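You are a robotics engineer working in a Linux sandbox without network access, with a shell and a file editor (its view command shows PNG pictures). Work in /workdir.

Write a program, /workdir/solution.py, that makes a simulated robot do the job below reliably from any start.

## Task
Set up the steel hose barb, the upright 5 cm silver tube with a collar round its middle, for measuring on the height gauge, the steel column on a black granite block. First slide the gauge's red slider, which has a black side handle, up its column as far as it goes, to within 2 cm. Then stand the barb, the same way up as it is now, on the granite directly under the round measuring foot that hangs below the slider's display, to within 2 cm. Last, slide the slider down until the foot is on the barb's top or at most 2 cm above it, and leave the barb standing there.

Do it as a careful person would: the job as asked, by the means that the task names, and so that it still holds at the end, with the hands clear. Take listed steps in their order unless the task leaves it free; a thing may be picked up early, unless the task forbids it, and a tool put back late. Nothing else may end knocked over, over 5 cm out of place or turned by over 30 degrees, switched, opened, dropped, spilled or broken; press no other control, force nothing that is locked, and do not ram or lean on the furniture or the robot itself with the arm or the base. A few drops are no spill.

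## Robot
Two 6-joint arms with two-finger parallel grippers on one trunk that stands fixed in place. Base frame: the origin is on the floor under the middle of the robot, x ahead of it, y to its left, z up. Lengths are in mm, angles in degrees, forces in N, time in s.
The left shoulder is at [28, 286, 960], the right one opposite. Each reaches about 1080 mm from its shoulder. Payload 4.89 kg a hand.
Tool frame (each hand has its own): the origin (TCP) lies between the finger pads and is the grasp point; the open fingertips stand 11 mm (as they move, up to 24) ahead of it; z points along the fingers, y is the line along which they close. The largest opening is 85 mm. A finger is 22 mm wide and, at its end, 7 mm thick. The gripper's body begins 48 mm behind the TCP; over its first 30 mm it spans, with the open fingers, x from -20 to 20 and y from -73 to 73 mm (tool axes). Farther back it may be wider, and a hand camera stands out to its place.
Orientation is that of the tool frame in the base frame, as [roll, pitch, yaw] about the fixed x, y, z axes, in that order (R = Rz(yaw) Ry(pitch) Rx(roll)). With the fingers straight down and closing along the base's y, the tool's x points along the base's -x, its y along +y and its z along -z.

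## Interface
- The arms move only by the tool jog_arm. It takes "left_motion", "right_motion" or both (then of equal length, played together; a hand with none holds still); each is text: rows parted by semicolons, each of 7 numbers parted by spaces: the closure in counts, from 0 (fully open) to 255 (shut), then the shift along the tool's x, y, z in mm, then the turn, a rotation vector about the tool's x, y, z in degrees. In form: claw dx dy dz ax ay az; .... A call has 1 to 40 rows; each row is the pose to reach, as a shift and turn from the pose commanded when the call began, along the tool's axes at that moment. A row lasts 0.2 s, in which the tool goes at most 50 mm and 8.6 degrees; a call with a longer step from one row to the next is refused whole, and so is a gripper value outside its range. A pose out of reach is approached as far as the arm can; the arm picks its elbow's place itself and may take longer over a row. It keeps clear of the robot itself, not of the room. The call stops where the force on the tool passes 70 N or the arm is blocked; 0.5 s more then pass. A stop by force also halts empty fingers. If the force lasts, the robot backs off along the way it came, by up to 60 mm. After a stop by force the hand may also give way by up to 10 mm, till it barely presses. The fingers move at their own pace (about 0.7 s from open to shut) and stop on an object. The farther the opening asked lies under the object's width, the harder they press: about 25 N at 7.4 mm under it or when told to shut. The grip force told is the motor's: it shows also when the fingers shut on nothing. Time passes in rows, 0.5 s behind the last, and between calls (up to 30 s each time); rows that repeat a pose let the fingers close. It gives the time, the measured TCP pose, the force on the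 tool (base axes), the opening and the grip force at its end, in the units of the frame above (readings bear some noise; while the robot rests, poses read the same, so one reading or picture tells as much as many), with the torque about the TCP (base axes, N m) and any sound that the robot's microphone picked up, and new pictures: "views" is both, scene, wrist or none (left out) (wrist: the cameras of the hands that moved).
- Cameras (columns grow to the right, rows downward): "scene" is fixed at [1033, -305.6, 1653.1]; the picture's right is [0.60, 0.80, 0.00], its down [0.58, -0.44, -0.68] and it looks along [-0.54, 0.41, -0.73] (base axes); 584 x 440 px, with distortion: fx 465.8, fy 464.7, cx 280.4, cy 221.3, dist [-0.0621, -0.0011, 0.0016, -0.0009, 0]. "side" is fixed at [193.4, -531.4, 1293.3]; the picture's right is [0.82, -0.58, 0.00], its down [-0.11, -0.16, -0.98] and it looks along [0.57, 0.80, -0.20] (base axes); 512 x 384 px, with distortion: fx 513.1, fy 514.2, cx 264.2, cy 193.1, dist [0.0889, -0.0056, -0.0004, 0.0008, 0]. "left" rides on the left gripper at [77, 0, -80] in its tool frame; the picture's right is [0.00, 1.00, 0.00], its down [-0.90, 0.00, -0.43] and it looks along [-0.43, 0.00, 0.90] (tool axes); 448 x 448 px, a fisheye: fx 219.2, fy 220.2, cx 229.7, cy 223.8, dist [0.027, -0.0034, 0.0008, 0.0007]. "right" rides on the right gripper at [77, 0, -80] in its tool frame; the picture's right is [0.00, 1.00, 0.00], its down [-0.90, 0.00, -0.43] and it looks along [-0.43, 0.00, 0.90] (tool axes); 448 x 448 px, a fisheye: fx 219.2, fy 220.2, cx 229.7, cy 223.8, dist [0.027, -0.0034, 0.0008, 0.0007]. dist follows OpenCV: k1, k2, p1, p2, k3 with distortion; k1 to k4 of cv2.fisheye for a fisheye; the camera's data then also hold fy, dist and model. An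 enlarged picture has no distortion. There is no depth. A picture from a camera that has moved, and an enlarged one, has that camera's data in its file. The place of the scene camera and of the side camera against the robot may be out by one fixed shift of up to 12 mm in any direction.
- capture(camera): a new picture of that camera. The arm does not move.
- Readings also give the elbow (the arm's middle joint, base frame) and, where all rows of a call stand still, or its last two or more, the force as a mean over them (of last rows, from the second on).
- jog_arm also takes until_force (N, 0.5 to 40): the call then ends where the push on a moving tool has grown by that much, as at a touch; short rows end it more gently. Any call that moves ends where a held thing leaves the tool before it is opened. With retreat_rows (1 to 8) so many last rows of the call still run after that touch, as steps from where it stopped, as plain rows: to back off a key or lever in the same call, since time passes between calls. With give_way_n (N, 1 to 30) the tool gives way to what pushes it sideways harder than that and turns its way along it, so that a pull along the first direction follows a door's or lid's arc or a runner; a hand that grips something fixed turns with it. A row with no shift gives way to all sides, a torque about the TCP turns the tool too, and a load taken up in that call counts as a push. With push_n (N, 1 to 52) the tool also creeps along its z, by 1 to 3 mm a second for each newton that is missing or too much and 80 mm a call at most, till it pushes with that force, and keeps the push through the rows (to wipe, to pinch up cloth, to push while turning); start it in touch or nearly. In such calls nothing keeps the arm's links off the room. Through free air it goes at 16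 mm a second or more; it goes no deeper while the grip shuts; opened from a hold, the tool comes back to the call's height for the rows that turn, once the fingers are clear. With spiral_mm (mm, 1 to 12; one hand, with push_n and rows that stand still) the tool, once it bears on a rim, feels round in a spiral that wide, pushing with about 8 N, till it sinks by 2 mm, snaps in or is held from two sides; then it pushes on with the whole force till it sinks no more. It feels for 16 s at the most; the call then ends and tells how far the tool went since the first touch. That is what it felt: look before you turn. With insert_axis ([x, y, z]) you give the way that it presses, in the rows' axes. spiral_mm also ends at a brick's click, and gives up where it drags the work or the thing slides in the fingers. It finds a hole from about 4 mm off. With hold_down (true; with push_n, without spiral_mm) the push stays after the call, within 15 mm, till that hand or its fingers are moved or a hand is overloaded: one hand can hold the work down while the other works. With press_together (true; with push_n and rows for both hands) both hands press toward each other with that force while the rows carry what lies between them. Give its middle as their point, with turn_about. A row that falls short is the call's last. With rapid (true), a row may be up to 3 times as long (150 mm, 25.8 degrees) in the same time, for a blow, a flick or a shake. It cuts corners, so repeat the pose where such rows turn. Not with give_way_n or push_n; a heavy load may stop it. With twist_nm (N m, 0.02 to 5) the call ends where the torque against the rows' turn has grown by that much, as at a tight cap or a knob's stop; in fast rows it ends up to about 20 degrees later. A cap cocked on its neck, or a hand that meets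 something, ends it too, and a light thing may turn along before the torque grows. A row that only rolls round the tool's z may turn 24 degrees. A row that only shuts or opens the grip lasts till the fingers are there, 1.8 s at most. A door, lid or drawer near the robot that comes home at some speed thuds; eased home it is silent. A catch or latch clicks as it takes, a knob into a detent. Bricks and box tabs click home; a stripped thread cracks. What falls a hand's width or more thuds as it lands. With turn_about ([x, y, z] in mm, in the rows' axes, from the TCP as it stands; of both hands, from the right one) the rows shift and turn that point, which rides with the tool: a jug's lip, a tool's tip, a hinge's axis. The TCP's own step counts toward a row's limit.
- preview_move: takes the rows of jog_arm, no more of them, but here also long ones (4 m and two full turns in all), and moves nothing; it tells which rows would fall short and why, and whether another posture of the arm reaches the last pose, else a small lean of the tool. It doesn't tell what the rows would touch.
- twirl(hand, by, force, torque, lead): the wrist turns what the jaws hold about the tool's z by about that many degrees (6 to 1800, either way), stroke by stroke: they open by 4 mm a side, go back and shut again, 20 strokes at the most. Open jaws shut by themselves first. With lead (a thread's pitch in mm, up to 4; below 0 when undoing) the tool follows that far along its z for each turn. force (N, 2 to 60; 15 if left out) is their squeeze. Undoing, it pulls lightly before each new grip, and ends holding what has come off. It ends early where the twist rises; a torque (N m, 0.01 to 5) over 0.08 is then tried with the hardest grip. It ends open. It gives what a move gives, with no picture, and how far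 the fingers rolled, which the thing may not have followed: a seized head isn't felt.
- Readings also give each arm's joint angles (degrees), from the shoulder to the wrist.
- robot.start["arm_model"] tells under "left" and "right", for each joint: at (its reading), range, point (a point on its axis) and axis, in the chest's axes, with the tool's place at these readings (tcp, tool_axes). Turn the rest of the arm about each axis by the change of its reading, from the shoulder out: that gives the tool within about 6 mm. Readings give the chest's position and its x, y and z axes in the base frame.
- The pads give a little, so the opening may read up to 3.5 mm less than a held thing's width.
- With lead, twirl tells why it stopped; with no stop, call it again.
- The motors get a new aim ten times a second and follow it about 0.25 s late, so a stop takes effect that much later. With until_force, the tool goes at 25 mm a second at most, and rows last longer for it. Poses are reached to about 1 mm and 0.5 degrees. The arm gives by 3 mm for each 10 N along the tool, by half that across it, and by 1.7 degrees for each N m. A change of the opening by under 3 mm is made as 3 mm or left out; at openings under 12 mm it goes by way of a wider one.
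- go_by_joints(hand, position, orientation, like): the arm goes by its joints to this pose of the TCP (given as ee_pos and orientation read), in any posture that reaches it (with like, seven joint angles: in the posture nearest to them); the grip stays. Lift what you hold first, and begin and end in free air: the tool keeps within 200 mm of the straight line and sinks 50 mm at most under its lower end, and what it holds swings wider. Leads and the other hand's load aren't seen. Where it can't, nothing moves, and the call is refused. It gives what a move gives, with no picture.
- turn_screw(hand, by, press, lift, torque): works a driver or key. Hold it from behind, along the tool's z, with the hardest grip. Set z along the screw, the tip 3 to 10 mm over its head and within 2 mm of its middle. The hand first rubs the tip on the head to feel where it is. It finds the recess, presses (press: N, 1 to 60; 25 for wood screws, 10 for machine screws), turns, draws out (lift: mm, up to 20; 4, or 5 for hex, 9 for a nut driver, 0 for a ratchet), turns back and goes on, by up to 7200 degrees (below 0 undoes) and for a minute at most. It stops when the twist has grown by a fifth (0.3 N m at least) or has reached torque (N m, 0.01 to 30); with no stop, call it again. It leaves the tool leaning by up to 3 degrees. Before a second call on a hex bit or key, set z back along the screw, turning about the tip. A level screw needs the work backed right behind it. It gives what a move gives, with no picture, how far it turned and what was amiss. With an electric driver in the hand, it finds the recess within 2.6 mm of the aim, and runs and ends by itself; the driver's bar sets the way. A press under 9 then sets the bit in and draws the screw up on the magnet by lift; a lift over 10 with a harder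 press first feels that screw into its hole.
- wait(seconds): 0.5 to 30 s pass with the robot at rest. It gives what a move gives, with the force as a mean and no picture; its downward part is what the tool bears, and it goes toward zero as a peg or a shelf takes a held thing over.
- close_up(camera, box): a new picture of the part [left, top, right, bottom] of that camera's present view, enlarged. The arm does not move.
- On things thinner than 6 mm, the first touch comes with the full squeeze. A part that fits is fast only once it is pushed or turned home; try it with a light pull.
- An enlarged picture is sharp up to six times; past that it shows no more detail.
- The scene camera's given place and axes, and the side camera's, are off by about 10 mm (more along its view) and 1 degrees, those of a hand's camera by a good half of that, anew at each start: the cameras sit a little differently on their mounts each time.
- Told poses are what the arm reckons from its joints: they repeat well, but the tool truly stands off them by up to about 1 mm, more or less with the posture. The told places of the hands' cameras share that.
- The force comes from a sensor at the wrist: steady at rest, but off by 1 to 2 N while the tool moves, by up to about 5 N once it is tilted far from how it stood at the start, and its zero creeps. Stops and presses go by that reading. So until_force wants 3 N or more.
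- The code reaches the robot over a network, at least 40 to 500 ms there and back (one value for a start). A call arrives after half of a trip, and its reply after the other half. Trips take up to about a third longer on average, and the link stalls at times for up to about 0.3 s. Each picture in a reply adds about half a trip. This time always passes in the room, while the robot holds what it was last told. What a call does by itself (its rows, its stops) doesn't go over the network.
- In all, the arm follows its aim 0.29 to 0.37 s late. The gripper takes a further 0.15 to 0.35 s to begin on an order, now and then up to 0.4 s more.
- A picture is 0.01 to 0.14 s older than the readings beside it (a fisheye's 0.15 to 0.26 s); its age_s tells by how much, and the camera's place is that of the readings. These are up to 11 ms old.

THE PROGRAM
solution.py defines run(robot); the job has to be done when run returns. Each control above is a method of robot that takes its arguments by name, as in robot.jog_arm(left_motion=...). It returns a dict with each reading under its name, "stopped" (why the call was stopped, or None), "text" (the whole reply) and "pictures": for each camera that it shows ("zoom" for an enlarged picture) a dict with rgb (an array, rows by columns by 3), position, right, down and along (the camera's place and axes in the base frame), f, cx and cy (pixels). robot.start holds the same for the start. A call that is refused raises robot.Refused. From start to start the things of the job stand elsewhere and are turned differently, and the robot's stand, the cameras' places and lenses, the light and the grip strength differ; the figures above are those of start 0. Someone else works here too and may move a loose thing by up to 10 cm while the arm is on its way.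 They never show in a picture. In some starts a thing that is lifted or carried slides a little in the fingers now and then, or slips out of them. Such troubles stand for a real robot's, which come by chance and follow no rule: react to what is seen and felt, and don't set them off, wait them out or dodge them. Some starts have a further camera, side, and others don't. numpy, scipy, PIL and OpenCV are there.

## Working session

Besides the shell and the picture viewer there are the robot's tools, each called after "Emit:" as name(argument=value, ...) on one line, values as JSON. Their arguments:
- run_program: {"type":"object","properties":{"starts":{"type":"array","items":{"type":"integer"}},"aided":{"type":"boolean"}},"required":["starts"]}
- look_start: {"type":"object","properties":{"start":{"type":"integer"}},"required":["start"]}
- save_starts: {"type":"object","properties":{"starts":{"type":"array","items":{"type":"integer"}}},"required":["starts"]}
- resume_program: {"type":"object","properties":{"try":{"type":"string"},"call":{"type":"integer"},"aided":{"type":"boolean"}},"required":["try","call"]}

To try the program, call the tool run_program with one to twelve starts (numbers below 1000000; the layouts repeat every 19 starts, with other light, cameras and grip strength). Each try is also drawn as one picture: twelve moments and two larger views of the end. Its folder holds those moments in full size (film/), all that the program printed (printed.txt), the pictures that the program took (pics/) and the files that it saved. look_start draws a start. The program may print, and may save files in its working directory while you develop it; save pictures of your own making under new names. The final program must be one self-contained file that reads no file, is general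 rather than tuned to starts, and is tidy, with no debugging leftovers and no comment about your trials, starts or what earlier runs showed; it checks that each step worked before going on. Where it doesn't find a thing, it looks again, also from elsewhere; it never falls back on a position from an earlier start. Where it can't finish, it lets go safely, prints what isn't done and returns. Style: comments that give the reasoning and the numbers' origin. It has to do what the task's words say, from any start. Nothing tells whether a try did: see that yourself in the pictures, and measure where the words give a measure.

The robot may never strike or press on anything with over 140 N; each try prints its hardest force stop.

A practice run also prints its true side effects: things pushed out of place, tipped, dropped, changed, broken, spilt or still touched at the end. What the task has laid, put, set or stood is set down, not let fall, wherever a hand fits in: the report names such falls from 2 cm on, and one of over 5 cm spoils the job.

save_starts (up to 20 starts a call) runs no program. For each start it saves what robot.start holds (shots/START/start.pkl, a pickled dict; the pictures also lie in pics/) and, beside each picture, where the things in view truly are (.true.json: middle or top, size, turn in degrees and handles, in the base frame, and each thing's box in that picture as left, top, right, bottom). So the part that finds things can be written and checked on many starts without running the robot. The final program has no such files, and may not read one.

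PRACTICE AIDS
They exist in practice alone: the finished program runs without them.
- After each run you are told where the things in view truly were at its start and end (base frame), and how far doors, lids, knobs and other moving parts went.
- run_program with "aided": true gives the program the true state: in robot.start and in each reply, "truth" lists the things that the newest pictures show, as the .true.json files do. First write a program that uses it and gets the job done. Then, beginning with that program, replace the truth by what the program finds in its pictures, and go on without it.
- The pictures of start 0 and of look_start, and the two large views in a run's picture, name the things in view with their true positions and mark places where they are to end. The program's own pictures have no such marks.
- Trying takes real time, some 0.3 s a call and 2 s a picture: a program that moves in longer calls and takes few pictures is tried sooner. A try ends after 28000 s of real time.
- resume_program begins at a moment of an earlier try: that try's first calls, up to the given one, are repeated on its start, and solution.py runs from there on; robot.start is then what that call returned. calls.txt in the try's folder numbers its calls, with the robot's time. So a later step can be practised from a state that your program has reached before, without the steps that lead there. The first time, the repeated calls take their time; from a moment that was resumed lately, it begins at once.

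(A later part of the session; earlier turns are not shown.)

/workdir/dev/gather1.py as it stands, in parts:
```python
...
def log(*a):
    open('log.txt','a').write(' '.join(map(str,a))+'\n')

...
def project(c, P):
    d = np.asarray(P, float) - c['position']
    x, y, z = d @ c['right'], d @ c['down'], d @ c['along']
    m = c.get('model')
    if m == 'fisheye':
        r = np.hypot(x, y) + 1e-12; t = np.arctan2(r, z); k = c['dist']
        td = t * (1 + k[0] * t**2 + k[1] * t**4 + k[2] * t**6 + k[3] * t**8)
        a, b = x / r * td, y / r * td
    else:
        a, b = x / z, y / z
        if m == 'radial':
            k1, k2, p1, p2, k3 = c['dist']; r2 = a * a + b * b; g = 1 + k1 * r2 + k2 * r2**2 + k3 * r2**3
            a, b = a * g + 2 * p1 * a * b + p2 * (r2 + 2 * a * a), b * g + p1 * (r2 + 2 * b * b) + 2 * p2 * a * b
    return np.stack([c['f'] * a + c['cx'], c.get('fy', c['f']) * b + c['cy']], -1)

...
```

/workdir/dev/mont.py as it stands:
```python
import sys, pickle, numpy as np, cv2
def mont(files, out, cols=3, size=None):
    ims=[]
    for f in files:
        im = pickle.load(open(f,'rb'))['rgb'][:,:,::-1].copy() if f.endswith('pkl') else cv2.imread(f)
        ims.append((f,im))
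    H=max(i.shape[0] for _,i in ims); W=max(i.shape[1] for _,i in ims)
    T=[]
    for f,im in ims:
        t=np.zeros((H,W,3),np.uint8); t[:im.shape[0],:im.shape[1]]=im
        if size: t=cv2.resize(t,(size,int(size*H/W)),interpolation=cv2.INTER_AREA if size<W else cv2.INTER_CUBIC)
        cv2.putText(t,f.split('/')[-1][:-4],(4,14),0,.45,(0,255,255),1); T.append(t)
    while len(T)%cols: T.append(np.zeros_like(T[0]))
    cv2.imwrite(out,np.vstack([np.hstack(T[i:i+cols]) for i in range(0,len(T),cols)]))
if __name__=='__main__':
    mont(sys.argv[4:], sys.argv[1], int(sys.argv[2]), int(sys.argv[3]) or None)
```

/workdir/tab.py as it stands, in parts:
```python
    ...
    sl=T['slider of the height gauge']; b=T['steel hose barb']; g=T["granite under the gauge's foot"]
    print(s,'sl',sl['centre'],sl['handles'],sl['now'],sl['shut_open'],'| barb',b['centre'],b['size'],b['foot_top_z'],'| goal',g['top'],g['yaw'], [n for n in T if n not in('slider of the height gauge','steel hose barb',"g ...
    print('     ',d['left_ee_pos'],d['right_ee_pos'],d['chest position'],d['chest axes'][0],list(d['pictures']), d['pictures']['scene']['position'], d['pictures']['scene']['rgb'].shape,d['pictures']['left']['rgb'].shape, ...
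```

Emit:
run_program(starts=[1,2,8,5], aided=true)

```text
start 1: the program ran to its end; ended at 17 s after 14 calls; force stops 0; side effects: sample barb is still touched; picture: runs/006_start1/film.png
truly, at the start (base frame, mm): slider of the height gauge middle [729.0, 148.0, 989.0], slid to 13.9 (shut 140.0, open 0.0); steel hose barb middle [884.0, -173.0, 886.0], turned -32.0 degrees; granite under the gauge's foot top [680.0, 150.0, 905.0], turned -90.0 degrees; on key of the height gauge middle [664.0, 150.0, 973.0], slid to -0.0 (shut 0.0, open 2.0)
truly, at the end (base frame, mm): slider of the height gauge middle [729.0, 148.0, 989.0], slid to 13.9 (shut 140.0, open 0.0); steel hose barb middle [667.0, 10.0, 938.0], turned -31.0 degrees; granite under the gauge's foot top [680.0, 150.0, 905.0], turned -90.0 degrees; on key of the height gauge middle [664.0, 150.0, 973.0], slid to -0.0 (shut 0.0, open 2.0); height gauge middle [710.0, 150.0, 1007.0], turned -90.0 degrees; steel lock nut middle [886.0, -62.0, 862.0], turned -179.0 degrees; bronze bush middle [883.0, -90.0, 865.0], turned -90.0 degrees; white flanged bearing middle [909.0, -71.0, 864.0], turned -90.0 degrees; parts scale tare button middle [839.0, 210.0, 879.0], slid to -0.0 (shut 0.0, open 2.0); blue plastic cradle middle [894.0, -116.0, 864.0], turned -113.0 degrees; brass fork contact middle [925.0, -32.0, 866.0], turned -166.0 degrees; nickel pipe union middle [938.0, -54.0, 867.0], turned 173.0 degrees; white plastic roller middle [924.0, -97.0, 865.0], turned -68.0 degrees; threaded brass nipple middle [921.0, -127.0, 869.0], turned 178.0 degrees; threaded nickel sleeve middle [953.0, -98.0, 867.0], turned -174.0 degrees; brass nozzle middle [956.0, -134.0, 867.0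], turned -171.0 degrees
truly, parts that move: slider of the height gauge slides from 140 (shut) to 0 (open) mm: 13.9 at the start, 13.9 to 13.9 on the way, 13.9 at the end; on key of the height gauge slides from 0 (shut) to 2 (open) mm: -0 at the start, -0 to -0 on the way, -0 at the end; parts scale tare button slides from 0 (shut) to 2 (open) mm: -0 at the start, -0 to -0 on the way, -0 at the end

start 2: the program ran to its end; ended at 18 s after 14 calls; force stops 0; side effects: sample barb is still touched; picture: runs/006_start2/film.png
truly, at the start (base frame, mm): slider of the height gauge middle [679.0, 148.0, 989.0], slid to 13.9 (shut 140.0, open 0.0); steel hose barb middle [699.0, -373.0, 886.0], turned 58.0 degrees; granite under the gauge's foot top [630.0, 150.0, 905.0], turned -90.0 degrees; on key of the height gauge middle [614.0, 150.0, 973.0], slid to -0.0 (shut 0.0, open 2.0); height gauge middle [660.0, 150.0, 1007.0], turned -90.0 degrees
truly, at the end (base frame, mm): slider of the height gauge middle [679.0, 148.0, 989.0], slid to 13.9 (shut 140.0, open 0.0); steel hose barb middle [617.0, 10.0, 937.0], turned 60.0 degrees; granite under the gauge's foot top [630.0, 150.0, 905.0], turned -90.0 degrees; on key of the height gauge middle [614.0, 150.0, 973.0], slid to -0.0 (shut 0.0, open 2.0); height gauge middle [660.0, 150.0, 1007.0], turned -90.0 degrees; steel lock nut middle [836.0, -62.0, 862.0], turned -179.0 degrees; bronze bush middle [833.0, -90.0, 865.0], turned -90.0 degrees; white flanged bearing middle [859.0, -71.0, 864.0], turned -90.0 degrees; parts scale tare button middle [789.0, 210.0, 879.0], slid to -0.0 (shut 0.0, open 2.0); blue plastic cradle middle [844.0, -116.0, 864.0], turned -113.0 degrees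; brass fork contact middle [875.0, -32.0, 866.0], turned -166.0 degrees; nickel pipe union middle [888.0, -54.0, 867.0], turned 173.0 degrees; white plastic roller middle [874.0, -97.0, 865.0], turned -68.0 degrees; threaded brass nipple middle [871.0, -127.0, 869.0], turned 178.0 degrees; threaded nickel sleeve middle [903.0, -98.0, 867.0], turned -174.0 degrees; brass nozzle middle [906.0, -134.0, 867.0], turned -171.0 degrees
truly, parts that move: slider of the height gauge slides from 140 (shut) to 0 (open) mm: 13.9 at the start, 13.9 to 13.9 on the way, 13.9 at the end; on key of the height gauge slides from 0 (shut) to 2 (open) mm: -0 at the start, -0 to -0 on the way, -0 at the end; parts scale tare button slides from 0 (shut) to 2 (open) mm: -0 at the start, -0 to -0 on the way, -0 at the end

start 8: the program ran to its end; ended at 18 s after 14 calls; force stops 0; side effects: sample barb is still touched; picture: runs/006_start8/film.png
truly, at the start (base frame, mm): slider of the height gauge middle [729.0, 98.0, 989.0], slid to 13.9 (shut 140.0, open 0.0); steel hose barb middle [806.0, -96.0, 886.0], turned 91.0 degrees; granite under the gauge's foot top [680.0, 100.0, 905.0], turned -90.0 degrees
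truly, at the end (base frame, mm): slider of the height gauge middle [729.0, 98.0, 989.0], slid to 13.9 (shut 140.0, open 0.0); steel hose barb middle [667.0, -41.0, 940.0], turned 91.0 degrees; granite under the gauge's foot top [680.0, 100.0, 905.0], turned -90.0 degrees; on key of the height gauge middle [664.0, 100.0, 973.0], slid to -0.0 (shut 0.0, open 2.0); height gauge middle [710.0, 100.0, 1007.0], turned -90.0 degrees; steel lock nut middle [886.0, -112.0, 862.0], turned -179.0 degrees; bronze bush middle [883.0, -140.0, 865.0], turned -90.0 degrees; white flanged bearing middle [909.0, -121.0, 864.0], turned -90.0 degrees; parts scale tare button middle [839.0, 160.0, 879.0], slid to -0.0 (shut 0.0, open 2.0); blue plastic cradle middle [894.0, -166.0, 864.0], turned -113.0 degrees; brass fork contact middle [925.0, -82.0, 866.0], turned -166.0 degrees; nickel pipe union middle [938.0, -104.0, 867.0], turned 173.0 degrees; white plastic roller middle [924.0, -147.0, 865.0], turned -68.0 degrees; threaded brass nipple middle [921.0, -177.0, 869.0], turned 178.0 degrees; threaded nickel sleeve middle [953.0, -148.0, 867.0], turned -174.0 degrees; brass nozzle middle [956.0, -184.0, 867.0], turned -171.0 degrees
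truly, parts that move: slider of the height gauge slides from 140 (shut) to 0 (open) mm: 13.9 at the start, 13.9 to 13.9 on the way, 13.9 at the end; on key of the height gauge slides from 0 (shut) to 2 (open) mm: -0 at the start, -0 to -0 on the way, -0 at the end; parts scale tare button slides from 0 (shut) to 2 (open) mm: -0 at the start, -0 to -0 on the way, -0 at the end

start 5: the program ran to its end; ended at 16 s after 14 calls; force stops 0; side effects: sample barb is still touched; picture: runs/006_start5/film.png
truly, at the start (base frame, mm): slider of the height gauge middle [729.0, 148.0, 989.0], slid to 13.9 (shut 140.0, open 0.0); steel hose barb middle [560.0, -95.0, 886.0], turned -78.0 degrees; granite under the gauge's foot top [680.0, 150.0, 905.0], turned -90.0 degrees; on key of the height gauge middle [664.0, 150.0, 973.0], slid to -0.0 (shut 0.0, open 2.0)
truly, at the end (base frame, mm): slider of the height gauge middle [729.0, 148.0, 989.0], slid to 13.9 (shut 140.0, open 0.0); steel hose barb middle [668.0, 10.0, 941.0], turned -78.0 degrees; granite under the gauge's foot top [680.0, 150.0, 905.0], turned -90.0 degrees; on key of the height gauge middle [664.0, 150.0, 973.0], slid to -0.0 (shut 0.0, open 2.0); height gauge middle [710.0, 150.0, 1007.0], turned -90.0 degrees; steel lock nut middle [886.0, -62.0, 862.0], turned -179.0 degrees; bronze bush middle [883.0, -90.0, 865.0], turned -90.0 degrees; white flanged bearing middle [909.0, -71.0, 864.0], turned -90.0 degrees; parts scale tare button middle [839.0, 210.0, 879.0], slid to -0.0 (shut 0.0, open 2.0); blue plastic cradle middle [894.0, -116.0, 864.0], turned -113.0 degrees; brass fork contact middle [925.0, -32.0, 866.0], turned -166.0 degrees; nickel pipe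 union middle [938.0, -54.0, 867.0], turned 173.0 degrees; white plastic roller middle [924.0, -97.0, 865.0], turned -68.0 degrees; threaded brass nipple middle [921.0, -127.0, 869.0], turned 178.0 degrees; threaded nickel sleeve middle [953.0, -98.0, 867.0], turned -174.0 degrees; brass nozzle middle [956.0, -134.0, 867.0], turned -171.0 degrees
truly, parts that move: slider of the height gauge slides from 140 (shut) to 0 (open) mm: 13.9 at the start, 13.9 to 13.9 on the way, 13.9 at the end; on key of the height gauge slides from 0 (shut) to 2 (open) mm: -0 at the start, -0 to -0 on the way, -0 at the end; parts scale tare button slides from 0 (shut) to 2 (open) mm: -0 at the start, -0 to -0 on the way, -0 at the end
```

```bash
cd /workdir; for s in 1 2 8 5; do echo == $s; grep -E "^N" runs/006_start$s/log.txt | cut -c1-170; done
```

```text
== 1
N held 9.1 ([884.0, -173.0, 886.0], 0) rel [7.2, -0.1, -7.2] 17.6 None
N lift 10.9 ([884.0, -173.0, 939.0], 2) rel [7.3, -0.1, -9.0] 17.6 None
N carry 12.2 ([830.0, -127.0, 939.0], 2) rel [7.4, 0.1, -9.2] 17.6 None
N carry 13.6 ([776.0, -81.0, 939.0], 2) rel [7.7, 0.5, -9.5] 17.6 None
N carry 15.0 ([722.0, -35.0, 938.0], 2) rel [7.8, 0.5, -9.9] 17.6 None
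N carry 16.3 ([667.0, 10.0, 938.0], 2) rel [7.2, -0.1, -8.9] 17.6 None
== 2
N held 8.8 ([699.0, -374.0, 886.0], 0) rel [7.5, -0.6, -7.2] 17.8 None
N lift 11.0 ([699.0, -373.0, 939.0], 1) rel [6.7, -0.4, -9.0] 17.8 None
N carry 12.7 ([679.0, -277.0, 938.0], 2) rel [7.1, -0.5, -9.6] 17.8 None
N carry 14.4 ([658.0, -182.0, 938.0], 1) rel [7.2, -0.2, -10.2] 17.8 None
N carry 16.0 ([638.0, -86.0, 937.0], 1) rel [7.4, -0.5, -10.7] 17.8 None
N carry 17.7 ([617.0, 9.0, 937.0], 1) rel [7.2, -0.8, -10.6] 17.8 None
== 8
N held 9.4 ([806.0, -96.0, 886.0], 0) rel [7.3, 0.0, -7.3] 17.7 None
N lift 11.7 ([806.0, -96.0, 940.0], 0) rel [7.4, -0.2, -7.3] 17.7 None
N carry 13.0 ([772.0, -82.0, 941.0], 0) rel [7.4, 0.0, -7.1] 17.7 None
N carry 14.3 ([736.0, -68.0, 939.0], 0) rel [7.1, -0.2, -8.0] 17.7 None
N carry 15.6 ([702.0, -54.0, 940.0], 0) rel [7.1, -0.6, -7.5] 17.7 None
N carry 16.9 ([667.0, -41.0, 940.0], 0) rel [7.0, -0.8, -7.6] 17.7 None
== 5
N held 8.4 ([560.0, -95.0, 886.0], 0) rel [7.1, 0.0, -6.4] 17.5 None
N lift 10.6 ([560.0, -95.0, 942.0], 0) rel [7.0, 0.1, -6.2] 17.5 None
N carry 11.9 ([587.0, -69.0, 942.0], 0) rel [7.3, -0.6, -6.4] 17.5 None
N carry 13.1 ([613.0, -43.0, 941.0], 0) rel [7.1, -0.3, -7.1] 17.5 None
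N carry 14.3 ([641.0, -17.0, 942.0], 1) rel [7.4, -0.7, -6.2] 17.5 None
N carry 15.7 ([667.0, 10.0, 941.0], 0) rel [7.0, -0.3, -6.9] 17.5 None
```

```bash
cd /workdir; ls runs/005_start8/*.pkl | xargs -n1 basename | tr '\n' ' '; python3 dev/mont.py pics/m1.png 4 0 runs/005_start8/{00,02,03,05,08,10,12,14}*.pkl
```

```text
00_rightsurvey.pkl 01_zoomrighttile.pkl 02_zoomrighttile.pkl 03_zoomrighttile.pkl 04_zoomrighttile.pkl 05_zoomrighttile.pkl 06_zoomrighttile.pkl 07_rightg1.pkl 08_zoomrightg1.pkl 09_rightg2.pkl 10_zoomrightg2.pkl 11_rightg3.pkl 12_zoomrightg3.pkl 13_rightb1.pkl 14_zoomrightb1.pkl 15_rightb2.pkl 16_zoomrightb2.pkl 17_rightb3.pkl 18_rightheld.pkl 19_zoomrightheld.pkl 20_rightlift.pkl 21_rightcarry.pkl 22_rightover.pkl 23_zoomrightover.pkl 24_rightdown.pkl 25_rightplaced.pkl 26_zoomrightplaced.pkl 27_rightend.pkl 28_zoomrightend.pkl 
```

View /workdir/pics/m1.png

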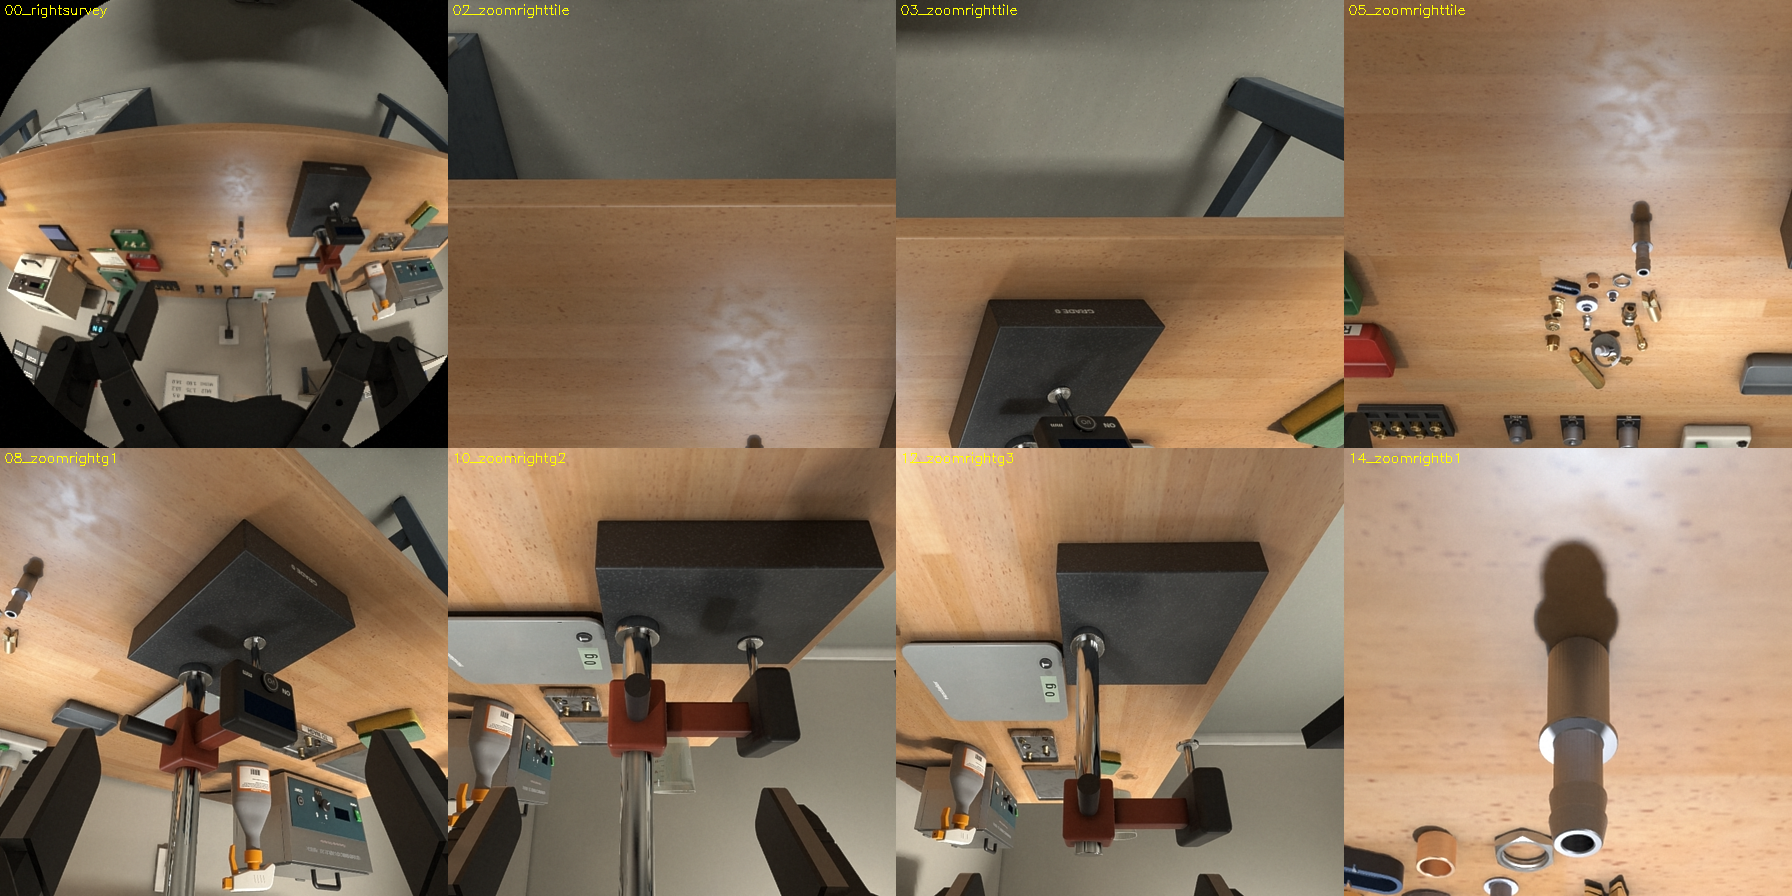

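```bash
cd /workdir; mkdir -p src; cat > src/10_view.py <<'E'
# ---------------------------------------------------------------- geometry

UP = np.array([0., 0., 1.])


def unit(v):
    return v / (np.linalg.norm(v, axis=-1, keepdims=True) + 1e-12)


def turn(axis, degrees):
    return Rotation.from_euler(axis, degrees, degrees=True).as_matrix()


def heading_of(v):
    return np.degrees(np.arctan2(v[1], v[0]))


def level(heading):
    """The level unit vector(s) with this heading."""
    a = np.radians(heading)
    return np.stack([np.cos(a), np.sin(a), np.zeros_like(a)], -1)


def aim(heading, tilt):
    """Tool axes with the fingers `tilt` degrees from straight down towards `heading`.

    The jaws close level. The camera rides under the hand for a tilt above 0, else over it.
    """
    return turn('z', heading) @ turn('y', -tilt) @ np.diag([-1., 1., -1.])


class Solid:
    """A convex body: the hull of `corners`, grown all round by `rounding`."""

    def __init__(self, corners, rounding=0.):
        self.corners, self.rounding = np.asarray(corners, float), rounding
        self.planes = np.unique(ConvexHull(self.corners).equations.round(6), axis=0)
        self.planes[:, 3] -= rounding

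    def distance(self, points):
        """A lower bound of the points' distance from the body, below 0 inside it."""
        return (points @ self.planes[:, :3].T + self.planes[:, 3]).max(-1)

    def hides(self, eye, points):
        """Whether the sight lines from `eye` to the points pass through the body."""
        at_eye = self.planes[:, :3] @ eye + self.planes[:, 3]
        slope = (points - eye) @ self.planes[:, :3].T
        slope[np.abs(slope) < 1e-9] = 1e-9
        crossing = -at_eye / slope
        enter = np.where(slope < 0, crossing, 0).max(-1)
        leave = np.where(slope > 0, crossing, 1).min(-1)
        return np.maximum(enter, 0) < np.minimum(leave, 1)

    def outline(self, eye, spacing):
        """Points on the silhouette as seen from `eye`, and its direction at each."""
        rays = self.corners - eye
        ahead = unit(rays.mean(0))
        depth = rays @ ahead
        if depth.min() < 5:
            return np.zeros((0, 3)), np.zeros((0, 3))
        flat = rays @ np.linalg.svd(ahead[None])[2][1:].T / depth[:, None]
        loop = self.corners[ConvexHull(flat).vertices]
        sides = np.roll(loop, -1, 0) - loop
        ends = np.r_[0, np.cumsum(np.linalg.norm(sides, axis=1))]
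        run = np.arange(spacing / 2, ends[-1], spacing)
        side = np.searchsorted(ends, run) - 1
        along = unit(sides[side])
        points = loop[side] + along * (run - ends[side])[:, None]
        out = unit(np.cross(points - eye, along))
        out *= np.sign(((points - self.corners.mean(0)) * out).sum(1))[:, None]
        return points + self.rounding * out, along


def box(x, y, z, rounding=0.):
    spans = [(low + rounding, high - rounding) for low, high in (x, y, z)]
    return Solid(list(itertools.product(*spans)), rounding)


def rod(a, b, radius):
    across = np.linalg.svd(np.subtract(b, a)[None].astype(float))[2][1:]
    ring = radius * level(np.arange(0, 360, 15.))[:, :2] @ across
    return Solid(np.vstack([a + ring, b + ring]))


# ---------------------------------------------------------------- pictures

class View:
    """A hand camera's picture, with the hand's pose and opening at that moment.

    `mount` is the camera's error on its bracket (shift in mm and turn in degrees, in its
    own axes). All views of a camera share that array, so they all gain when it is refined.
    """

    def __init__(self, picture, mount, tcp, tool_axes, opening):
        self.rgb = np.asarray(picture['rgb'])
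        self.told_eye = np.asarray(picture['position'], float)
        self.told_axes = np.stack([picture[k] for k in ('right', 'down', 'along')], 1)
        self.focal = np.array([picture['f'], picture.get('fy', picture['f'])])
        self.centre = np.array([picture['cx'], picture['cy']])
        self.fisheye = picture['dist'] if picture.get('model') == 'fisheye' else None
        self.mount, self.tcp, self.tool_axes = mount, tcp, tool_axes
        self.hand = hand_solids(opening)
        # On a log scale an edge is as strong in shade as in light; the offset keeps the
        # grain of the darkest parts from being blown up.
        self.tone = np.log(self.rgb.astype(np.float32) + 20)
        self._grain = {}

    @property
    def eye(self):
        return self.told_eye + self.told_axes @ self.mount[:3]

    def scale(self, point):
        """Pixels to the millimetre at that point."""
        return self.focal[0] / np.linalg.norm(point - self.eye, axis=-1)

    def project(self, points, mount=None):
        mount = self.mount if mount is None else mount
        axes = self.told_axes @ Rotation.from_rotvec(mount[3:], degrees=True).as_matrix()
        local = (points - self.told_eye - self.told_axes @ mount[:3]) @ axes
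        across, depth = local[..., :2], local[..., 2:]
        if self.fisheye is None:
            return across / np.maximum(depth, 1e-3) * self.focal + self.centre
        off_axis = np.arctan2(np.linalg.norm(across, axis=-1, keepdims=True), depth)
        bent = off_axis * np.polyval([*self.fisheye[::-1], 1], off_axis ** 2)
        return unit(across) * bent * self.focal + self.centre

    def shows(self, points, margin=3):
        """Whether the points lie inside the picture and not behind the camera's own hand."""
        pixels = self.project(points)
        size = np.array(self.rgb.shape[1::-1])
        inside = ((pixels >= margin) & (pixels <= size - 1 - margin)).all(-1)
        if self.fisheye is not None:
            inside &= np.linalg.norm(pixels - self.centre, axis=-1) < FISHEYE_RIM
        eye = (self.eye - self.tcp) @ self.tool_axes
        for solid in self.hand:
            inside[inside] = ~solid.hides(eye, (points[inside] - self.tcp) @ self.tool_axes)
        return inside

    def grain(self, blur):
        """Per pixel the direction across the local edge, as (cos, sin) of twice its angle.

        The length is near 1 on any clear edge and near 0 on plain or tangled ground, so
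        matching an outline against it hardly depends on light, colour or contrast.
        """
        blur = max(round(2 * blur) / 2, .5)
        if blur not in self._grain:
            tone = cv2.GaussianBlur(self.tone, (0, 0), .7 * blur + .2)
            dy, dx = np.gradient(tone, axis=(0, 1))
            xx, yy, xy = (cv2.GaussianBlur(p.sum(2), (0, 0), .7 * blur)
                          for p in (dx * dx, dy * dy, dx * dy))
            floor = (FAINT_EDGE / (blur + .3)) ** 2
            self._grain[blur] = np.dstack([xx - yy, 2 * xy]) / (xx + yy + floor)[..., None]
        return self._grain[blur]

    def match(self, points, along, blur):
        """Per point, up to 1, how well the picture has an edge there running that way."""
        pixels = self.project(points)
        x, y = np.moveaxis(unit(self.project(points + along) - pixels), -1, 0)
        grain = sample(self.grain(blur), pixels)
        return grain[..., 0] * (y * y - x * x) - grain[..., 1] * 2 * x * y

    def edges(self, points, along, reach):
        """Look `reach` mm to both sides of each outline point for the picture's edge.

        Gives the pixels found, the normals searched along, and weights from 0 to 1.
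        """
        pixels = self.project(points)
        tangent = unit(self.project(points + along) - pixels)
        normal = tangent[:, ::-1] * [1, -1]
        span = np.maximum(reach * self.scale(points), 2.)[:, None]
        steps = np.linspace(-1, 1, 41) * span
        line = pixels[:, None] + steps[..., None] * normal[:, None]
        tone = cv2.GaussianBlur(self.tone, (0, 0), max(.8, np.median(span) / 12))
        dy, dx = (sample(d, line) for d in np.gradient(tone, axis=(0, 1)))
        across, lengthwise = (np.linalg.norm(dx * d[:, :1, None] + dy * d[:, 1:, None], axis=2)
                              for d in (normal, tangent))
        strength = np.maximum(across - 1.5 * lengthwise, 0)
        peak = (across[:, 1:-1] > across[:, :-2]) & (across[:, 1:-1] >= across[:, 2:])
        nearness = np.exp(-2 * np.linspace(-1, 1, 41)[1:-1] ** 2)
        merit = peak * np.sqrt(strength[:, 1:-1]) * nearness
        rows, best = np.arange(len(points)), merit.argmax(1) + 1
        before, at, after = (across[rows, best + k] for k in (-1, 0, 1))
        between = np.clip(.5 * (after - before) / (2 * at - before - after + 1e-9), -.5, .5)
        offset = steps[rows, best] + between * span[:, 0] / 20
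        found = strength[rows, best] * (merit.max(1) > 0)
        return pixels + offset[:, None] * normal, normal, found / (found + FAINT_EDGE / 2)


def sample(image, pixels):
    """The image's values at fractional pixels of any shape; 0 outside of it."""
    flat = pixels.reshape(-1, 2).astype(np.float32)
    # cv2.remap takes no more than 32767 rows or columns.
    grid = np.resize(flat, (len(flat) // 1024 + 1, 1024, 2)).clip(-9, 9999)
    values = cv2.remap(image.astype(np.float32, copy=False), grid, None, cv2.INTER_LINEAR)
    values = values.reshape(-1, *image.shape[2:])[:len(flat)]
    return values.reshape(pixels.shape[:-1] + image.shape[2:])


def hand_solids(opening):
    """The fingers, their links and the palm in tool axes, a little oversize."""
    tip, pad = fingertip(opening) + 3, opening / 2 - 1
    solids = [box((-40, 40), (-45, 45), (-150, -75)), box((-22, 22), (-45, 45), (-80, -45))]
    for side in (1, -1):
        finger = itertools.product((-13, 13), (pad, pad + 18), (tip - 42, tip))
        links = [(x, y, z) for x in (-21, 21) for y, z in
                 ((pad, tip - 42), (pad + 32, tip - 38), (76, -78), (8, -78), (8, -60))]
        solids += [Solid(np.array(list(part)) * [1, side, 1]) for part in (finger, links)]
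    return solids


def fingertip(opening):
    """How far the tips stand ahead of the TCP: 11 mm wide open, 24 shut, along an arc."""
    return 24 - 13 * (opening / 85) ** 2.5
E
cat > dev/head.py <<'E'
import itertools, cv2, numpy as np, pickle, glob, sys, time
from scipy.optimize import least_squares
from scipy.spatial import ConvexHull
from scipy.spatial.transform import Rotation
FISHEYE_RIM=235; FAINT_EDGE=.04
E
cat > dev/util.py <<'E'
import pickle, glob, numpy as np, cv2
def load(run, key): return pickle.load(open(sorted(glob.glob(f'/workdir/runs/{run}/*_{key}.pkl'))[0],'rb'))
def loads(run, key): return [pickle.load(open(f,'rb')) for f in sorted(glob.glob(f'/workdir/runs/{run}/*_{key}.pkl'))]
def tr(pic, name):
    T=pic['truth']; T=T if isinstance(T,list) else T['things']
    for t in T:
        if t['name'].startswith(name): return t
def draw(view, pts, k=2, col=(0,255,0), im=None):
    if im is None: im=cv2.resize((255*(view.rgb/255.)**.7).astype(np.uint8)[:,:,::-1],None,fx=k,fy=k,interpolation=cv2.INTER_CUBIC)
    for u in view.project(pts): 
        if np.abs(u).max()<5000: cv2.circle(im,(int(round(((u[0]+.5)*k-.5)*16)),int(round(((u[1]+.5)*k-.5)*16))),16,col,-1,cv2.LINE_AA,4)
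    return im
E
cat > dev/fitdims.py <<'E'
exec(open('/workdir/dev/head.py').read()); exec(open('/workdir/src/10_view.py').read()); exec(open('/workdir/dev/util.py').read())
D=dict(colr=11,flr=19,flh=10,bx=21,by=21,bz0=47,bz1=99,my=12,mz0=61,mz1=85,dx0=-14,dx1=12,dy=34,dz0=41,dz1=95,hy=-88,hr=8,fr=11,fz0=0,fz1=3,sr=3.5,br=3,dr=4,gr=1.)
def solids(d,lift):
    L=lift
    return [box((-70,130),(-75,75),(-45,0),d['gr']), rod((100,0,0),(100,0,250),d['colr']), rod((100,0,0),(100,0,d['flh']),d['flr']),
      box((100-d['bx'],100+d['bx']),(-d['by'],d['by']),(L+d['bz0'],L+d['bz1']),d['br']), box((5,85),(-d['my'],d['my']),(L+d['mz0'],L+d['mz1']),1),
      box((d['dx0'],d['dx1']),(-d['dy'],d['dy']),(L+d['dz0'],L+d['dz1']),d['dr']), rod((100,-15,L+73),(100,d['hy'],L+73),d['hr']),
      rod((0,0,L+d['fz0']),(0,0,L+d['fz1']),d['fr']), rod((0,0,L+2),(0,0,L+50),d['sr'])]
def outl(v,goal,S,sp=5):
    eye=v.eye-goal; P=[];T=[];K=[]
    for i,s in enumerate(S):
        p,t=s.outline(eye,sp if i not in(7,) else 2); ok=v.shows(p+goal,6)
        for j,o in enumerate(S):
            if j!=i: ok&=~o.hides(eye,p+unit(eye-p)*.5)
        P.append(p[ok]);T.append(t[ok]);K.append(np.full(ok.sum(),i))
    return np.vstack(P)+goal,np.vstack(T),np.concatenate(K)
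runs=[f'005_start{s}' for s in range(1,11)]
data=[]
for r in runs:
    m=np.zeros(6); vs=[]
    for key in ('zoomrightg1','zoomrightg2','zoomrightg3','rightsurvey','rightend','rightplaced'):
        p=load(r,key); v=View(p,m,*p['tool'],p['opening']); vs.append((v,np.array(tr(p,'granite')['top']),tr(p,'slider')['now']))
    data.append((m,vs))
for it,reach in enumerate((10,6,4,3,2,1.5,1.5,1.2)):
    rows=[];rhs=[];keys=list(D); tot=[]
    for k,(m,vs) in enumerate(data):
        for v,goal,lift in vs:
            S=solids(D,lift); P,T,K=outl(v,goal,S); u,n,w=v.edges(P,T,reach)
            sc=v.scale(P); r0=((v.project(P)-u)*n).sum(1)/sc
            J=np.zeros((len(P),len(keys)+6*len(data)))
            for a in range(6):
                mm=m.copy(); mm[a]+=.01; J[:,len(keys)+6*k+a]=(((v.project(P,mm)-u)*n).sum(1)/sc-r0)/.01
            if it>=2:
              for a,key in enumerate(keys):
                d=dict(D); d[key]+=.2; S2=solids(d,lift)
                for i in range(len(S)):
                    if S2[i].rounding==S[i].rounding and np.allclose(S2[i].corners,S[i].corners): continue
                    sel=K==i
                    if not sel.any(): continue
                    eye=v.eye-goal; N=unit(np.cross(P[sel]-v.eye,T[sel])); N*=np.sign(((P[sel]-goal-S[i].corners.mean(0))*N).sum(1))[:,None]
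                    dd=((N@S2[i].corners.T).max(1)+S2[i].rounding-(N@S[i].corners.T).max(1)-S[i].rounding)
                    J[sel,a]=(((v.project(P[sel]+N*dd[:,None])-u[sel])*n[sel]).sum(1)/sc[sel]-r0[sel])/.2
            W=np.sqrt(w/(1+(r0/(reach/3))**2)); rows.append(J*W[:,None]); rhs.append(-r0*W); tot.append(np.abs(r0[w>.3]))
    J=np.vstack(rows); b=np.concatenate(rhs)
    x=np.linalg.solve(J.T@J+np.eye(J.shape[1])*.5,J.T@b)
    for a,key in enumerate(keys): D[key]+=x[a]
    for k,(m,vs) in enumerate(data): m+=x[len(keys)+6*k:][:6]
    print(reach,np.median(np.concatenate(tot)).round(2))
print({k:round(float(v),1) for k,v in D.items()})
for m,_ in data: print(m.round(2))
pickle.dump({r:m for r,(m,_) in zip(runs,data)},open('/workdir/dev/mounts.pkl','wb'))
ims=[draw(v,outl(v,g,solids(D,l))[0]) for v,g,l in data[7][1][:2]]
cv2.imwrite('/workdir/pics/o.png',np.hstack(ims))
E
time python3 dev/fitdims.py
```

```text
10 2.85
6 1.42
4 0.95
3 0.67
2 0.56
1.5 0.53
1.5 0.51
1.2 0.5
{'colr': 11.5, 'flr': 19.9, 'flh': 11.0, 'bx': 21.8, 'by': 21.8, 'bz0': 45.2, 'bz1': 100.0, 'my': 9.7, 'mz0': 60.5, 'mz1': 84.7, 'dx0': -13.8, 'dx1': 11.6, 'dy': 35.4, 'dz0': 40.3, 'dz1': 97.7, 'hy': -88.1, 'hr': 8.0, 'fr': 10.6, 'fz0': 0.2, 'fz1': 3.4, 'sr': 3.8, 'br': 5.1, 'dr': 6.1, 'gr': 2.6}
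[-0.57  0.53  2.85 -0.1  -0.16 -0.25]
[ 5.84 -1.54 -4.42  0.11  0.    0.37]
[-4.47 -1.72  2.13 -0.71  0.26 -0.43]
[-2.95 -1.08  4.42  0.09  0.09  0.24]
[ -0.13   1.84 -11.34  -0.28  -0.27   0.19]
[ 0.33 -3.93  5.61  0.06  0.02 -0.37]
[ 0.82 -2.7  -3.86 -0.49  0.54  0.39]
[-1.87 -5.38 -0.88 -0.71  0.16 -0.2 ]
[-8.9  -4.54  5.17 -0.52  1.02 -0.15]
[-2.78 -1.07  4.27 -0.48 -0.07 -0.46]
real	0m34.121s
user	0m34.395s
sys	0m0.640s
```

View /workdir/pics/o.png

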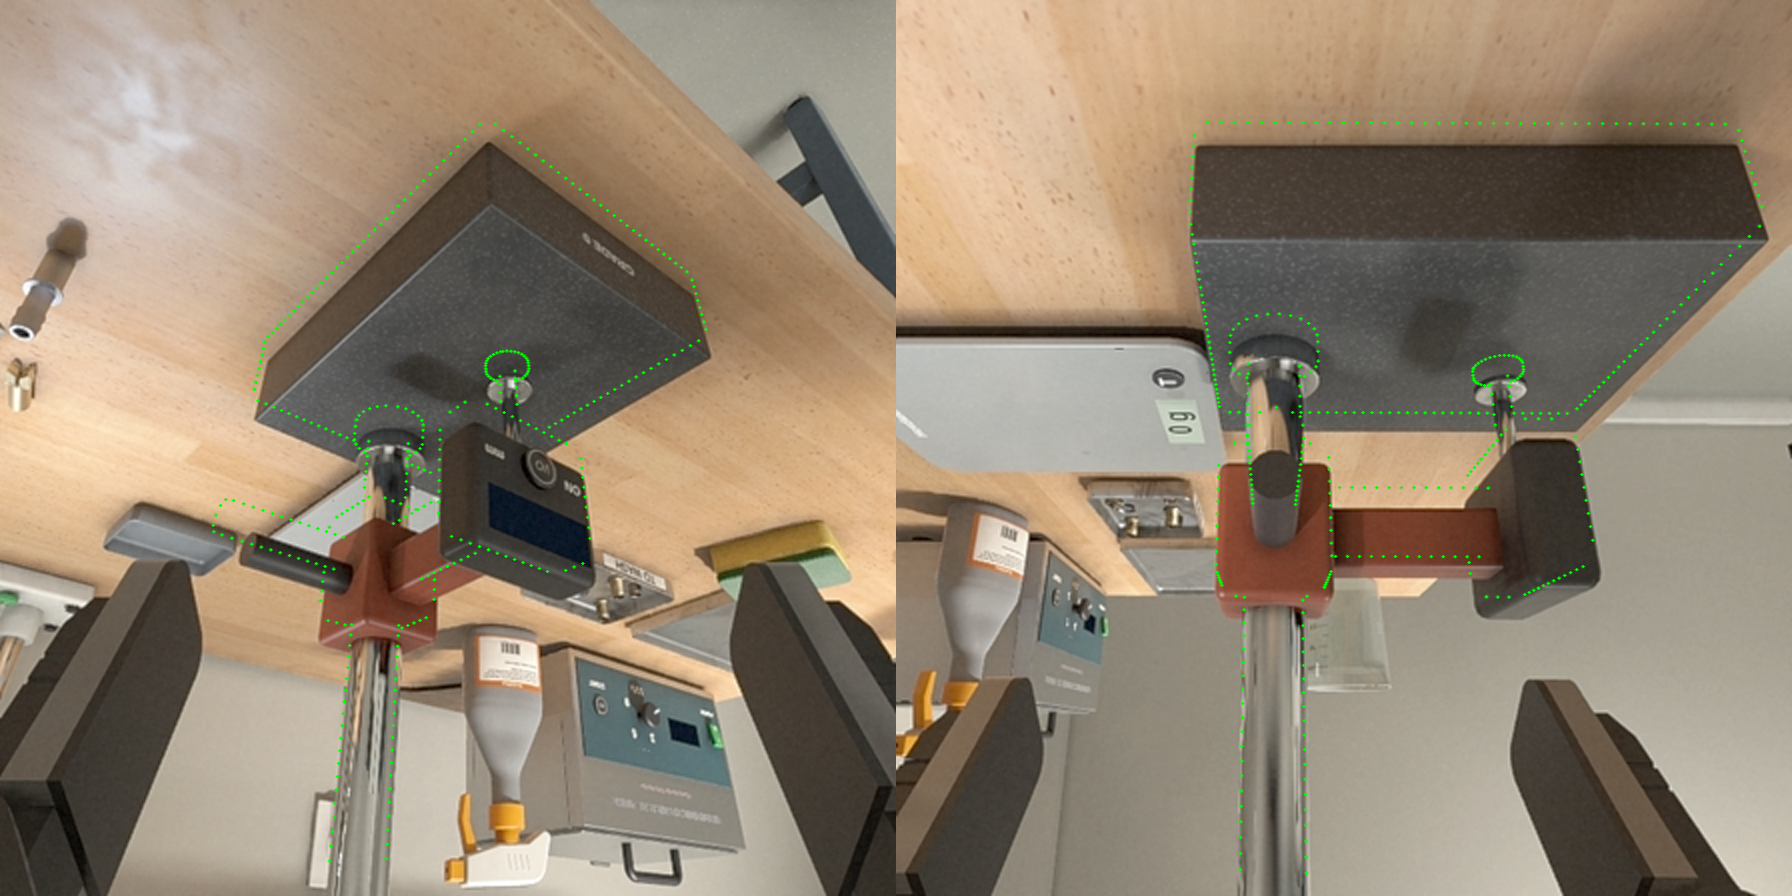

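```bash
cd /workdir; sed -i 's/enumerate((10,6,4,3,2,1.5,1.5,1.2))/enumerate((30,25,20,15,10,6,4,3,2,2,1.5,1.5,1.5))/; s/if it>=2:/if it>=6:/' dev/fitdims.py; cat >> dev/fitdims.py <<'E'
for m,vs in data:
    out=[]
    for v,g,l in vs:
        P,T,K=outl(v,g,solids(D,l)); u,n,w=v.edges(P,T,3); r=((v.project(P)-u)*n).sum(1)/v.scale(P); out.append(np.median(np.abs(r[w>.3])))
    print(np.round(out,2))
E
python3 dev/fitdims.py | tail -22
```

```text
1.5 0.45
{'colr': 11.7, 'flr': 20.0, 'flh': 11.5, 'bx': 21.8, 'by': 21.9, 'bz0': 45.1, 'bz1': 100.0, 'my': 9.6, 'mz0': 60.5, 'mz1': 84.7, 'dx0': -13.8, 'dx1': 11.8, 'dy': 35.5, 'dz0': 40.2, 'dz1': 97.8, 'hy': -88.4, 'hr': 7.9, 'fr': 10.6, 'fz0': 0.2, 'fz1': 3.5, 'sr': 3.8, 'br': 5.3, 'dr': 6.4, 'gr': 2.8}
[-0.44  0.58  2.96 -0.09 -0.18 -0.23]
[ 6.32 -1.32 -4.25  0.15 -0.05  0.33]
[-4.52 -1.65  2.28 -0.69  0.26 -0.41]
[-3.04 -1.06  4.59  0.11  0.11  0.26]
[ -0.12   1.67 -11.22  -0.3   -0.27   0.19]
[ 0.36 -3.92  5.74  0.07  0.02 -0.38]
[ 0.78 -2.68 -3.66 -0.48  0.55  0.4 ]
[-0.62 -7.17  1.9   0.73 -0.17 -0.23]
[-2.94 -2.66  6.53  0.01 -0.72 -0.15]
[-3.44  2.22 12.14 -0.26 -0.07 -0.21]
[0.29 0.37 0.27 1.88 0.6  0.4 ]
[0.31 0.3  0.35 0.7  0.7  0.75]
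[0.32 0.34 0.29 0.5  0.44 0.58]
[0.39 0.29 0.45 0.79 0.54 0.93]
[0.32 0.31 0.36 0.64 0.61 0.33]
[0.51 0.24 0.44 0.57 0.73 0.49]
[0.42 0.33 0.3  0.59 0.53 0.93]
[0.37 0.23 0.45 0.75 0.55 0.5 ]
[0.63 0.36 0.44 1.28 0.74 0.84]
[0.34 0.34 0.43 0.65 0.6  0.66]
```

View /workdir/pics/o.png

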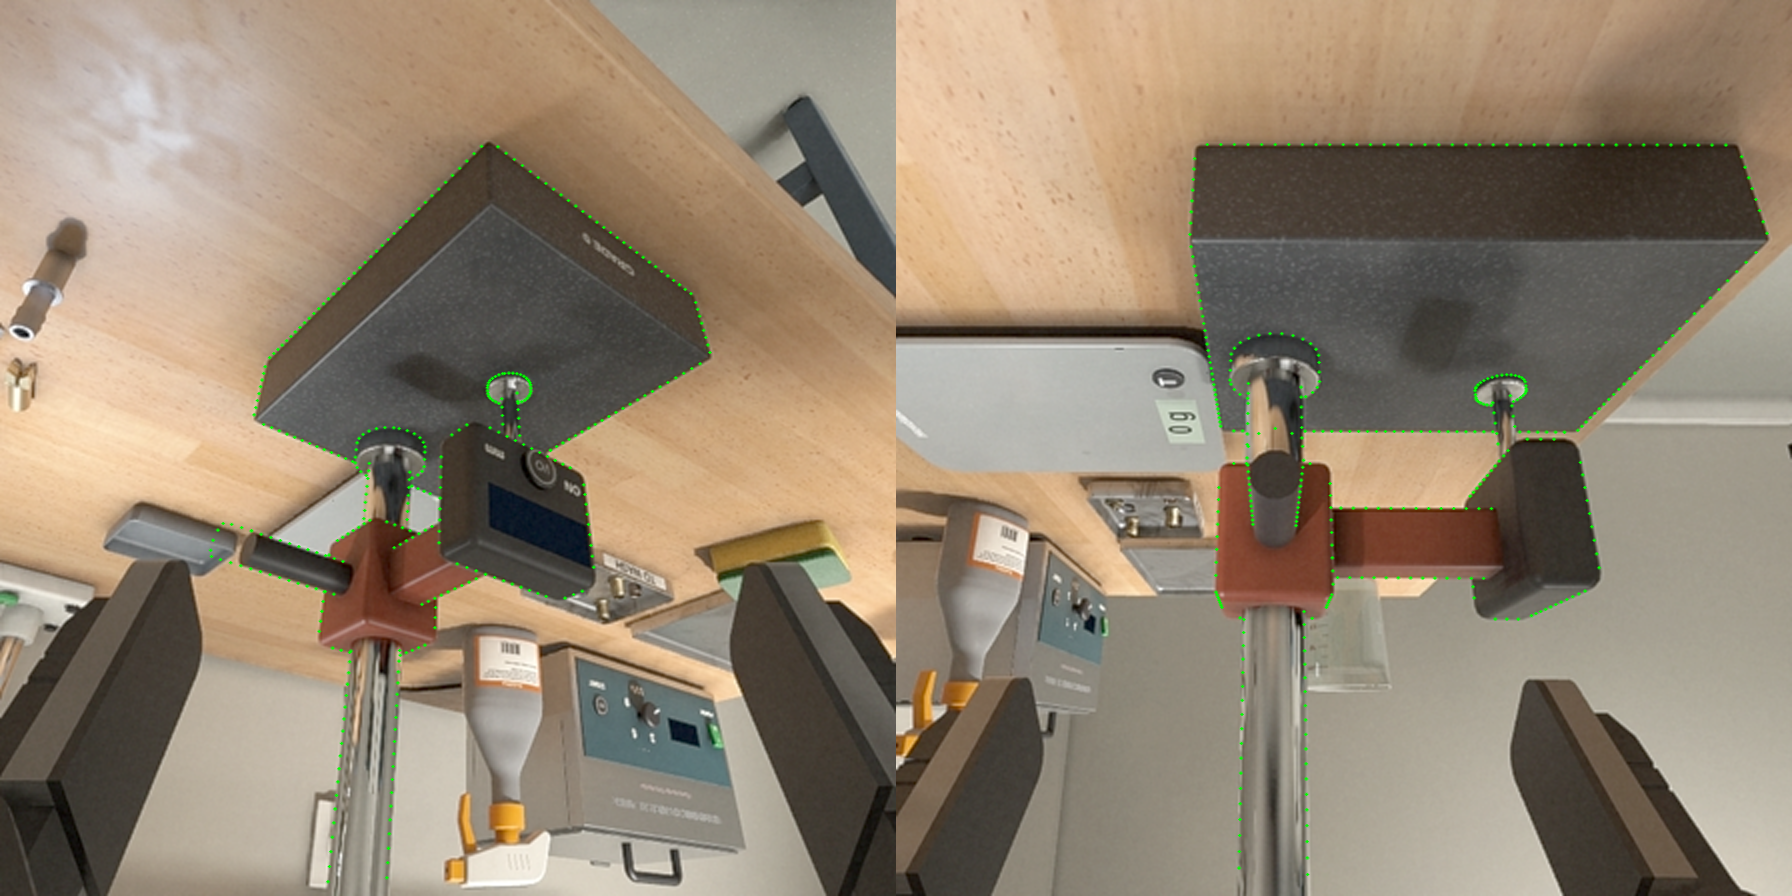

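```bash
cd /workdir; python3 - <<'E'
s=open('src/10_view.py').read()
old=s[s.index("        tone = cv2.GaussianBlur(self.tone, (0, 0), max(.8"):s.index("        strength = np.maximum(across")]
new='''        image = cv2.GaussianBlur(self.rgb.astype(np.float32), (0, 0),
                                 max(.7, np.median(span) / 12))
        dy, dx = (sample(d, line) for d in np.gradient(image, axis=(0, 1)))
        across, lengthwise = (np.linalg.norm(dx * d[:, :1, None] + dy * d[:, 1:, None], axis=2)
                              for d in (normal, tangent))
'''
s=s.replace(old,new).replace("strength = np.maximum(across - 1.5 * lengthwise, 0)","strength = np.maximum(across - 1.5 * lengthwise, 0) / (sample(image, line).mean(2) + DARK)")
s=s.replace('''        # On a log scale an edge is as strong in shade as in light; the offset keeps the
        # grain of the darkest parts from being blown up.
        self.tone = np.log(self.rgb.astype(np.float32) + 20)
''','').replace("tone = cv2.GaussianBlur(self.tone, (0, 0), .7 * blur + .2)\n            dy, dx = np.gradient(tone, axis=(0, 1))","image = cv2.GaussianBlur(self.rgb.astype(np.float32), (0, 0), .7 * blur + .2)\n            dy, dx = np.gradient(np.log(image + DARK), axis=(0, 1))")
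open('src/10_view.py','w').write(s)
E
echo "DARK=20" >> dev/head.py
sed -i 's/hy=-88/hy=-75/; s/bx=21,by=21,bz0=47,bz1=99,my=12/bx=22,by=22,bz0=45,bz1=100,my=10/; s/dx1=12,dy=34,dz0=41,dz1=95/dx1=12,dy=35.5,dz0=40,dz1=98/; s/colr=11,flr=19,flh=10/colr=12,flr=20,flh=12/' dev/fitdims.py; python3 dev/fitdims.py | tail -22 | head -3
cat > dev/barbprof.py <<'E'
exec(open('/workdir/dev/head.py').read()); exec(open('/workdir/src/10_view.py').read()); exec(open('/workdir/dev/util.py').read())
M=pickle.load(open('/workdir/dev/mounts.pkl','rb')); ims=[]
for r,key in (('005_start3','zoomrightheld'),('006_start2','zoomrightheld'),('005_start9','zoomrightplaced'),('005_start4','zoomrightend')):
    p=load(r,key); v=View(p,M['005'+r[3:]],*p['tool'],p['opening']); c=np.array(tr(p,'steel hose')['centre']); c[2]=tr(p,'steel hose')['foot_top_z'][0]
    s=unit(np.cross(UP,v.eye-c)); res=.08
    a=np.arange(-16,16,res); h=np.arange(62,-6,-res); P=c+a[None,:,None]*s+h[:,None,None]*UP
    im=(255*(sample(v.rgb,v.project(P))/255)**.55).astype(np.uint8)[:,:,::-1].copy()
    for x in range(-15,16,5):
        for y in range(-5,61,5): cv2.circle(im,(int((x+16)/res),int((62-y)/res)),1,(0,255,0),-1)
    for y in range(0,61,5): cv2.putText(im,str(y),(0,int((62-y)/res)+4),0,.4,(0,255,255))
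    ims.append(im)
cv2.imwrite('/workdir/pics/o.png',np.hstack(ims))
E
python3 dev/barbprof.py
```

```text
1.5 0.41
{'colr': 11.9, 'flr': 20.0, 'flh': 11.6, 'bx': 21.9, 'by': 21.9, 'bz0': 45.0, 'bz1': 100.0, 'my': 9.7, 'mz0': 60.4, 'mz1': 84.8, 'dx0': -13.9, 'dx1': 11.8, 'dy': 35.6, 'dz0': 40.3, 'dz1': 97.9, 'hy': -74.4, 'hr': 7.9, 'fr': 10.6, 'fz0': -0.1, 'fz1': 3.3, 'sr': 3.9, 'br': 5.0, 'dr': 6.2, 'gr': 2.5}
[-0.4   0.37  2.69 -0.12 -0.2  -0.19]
```

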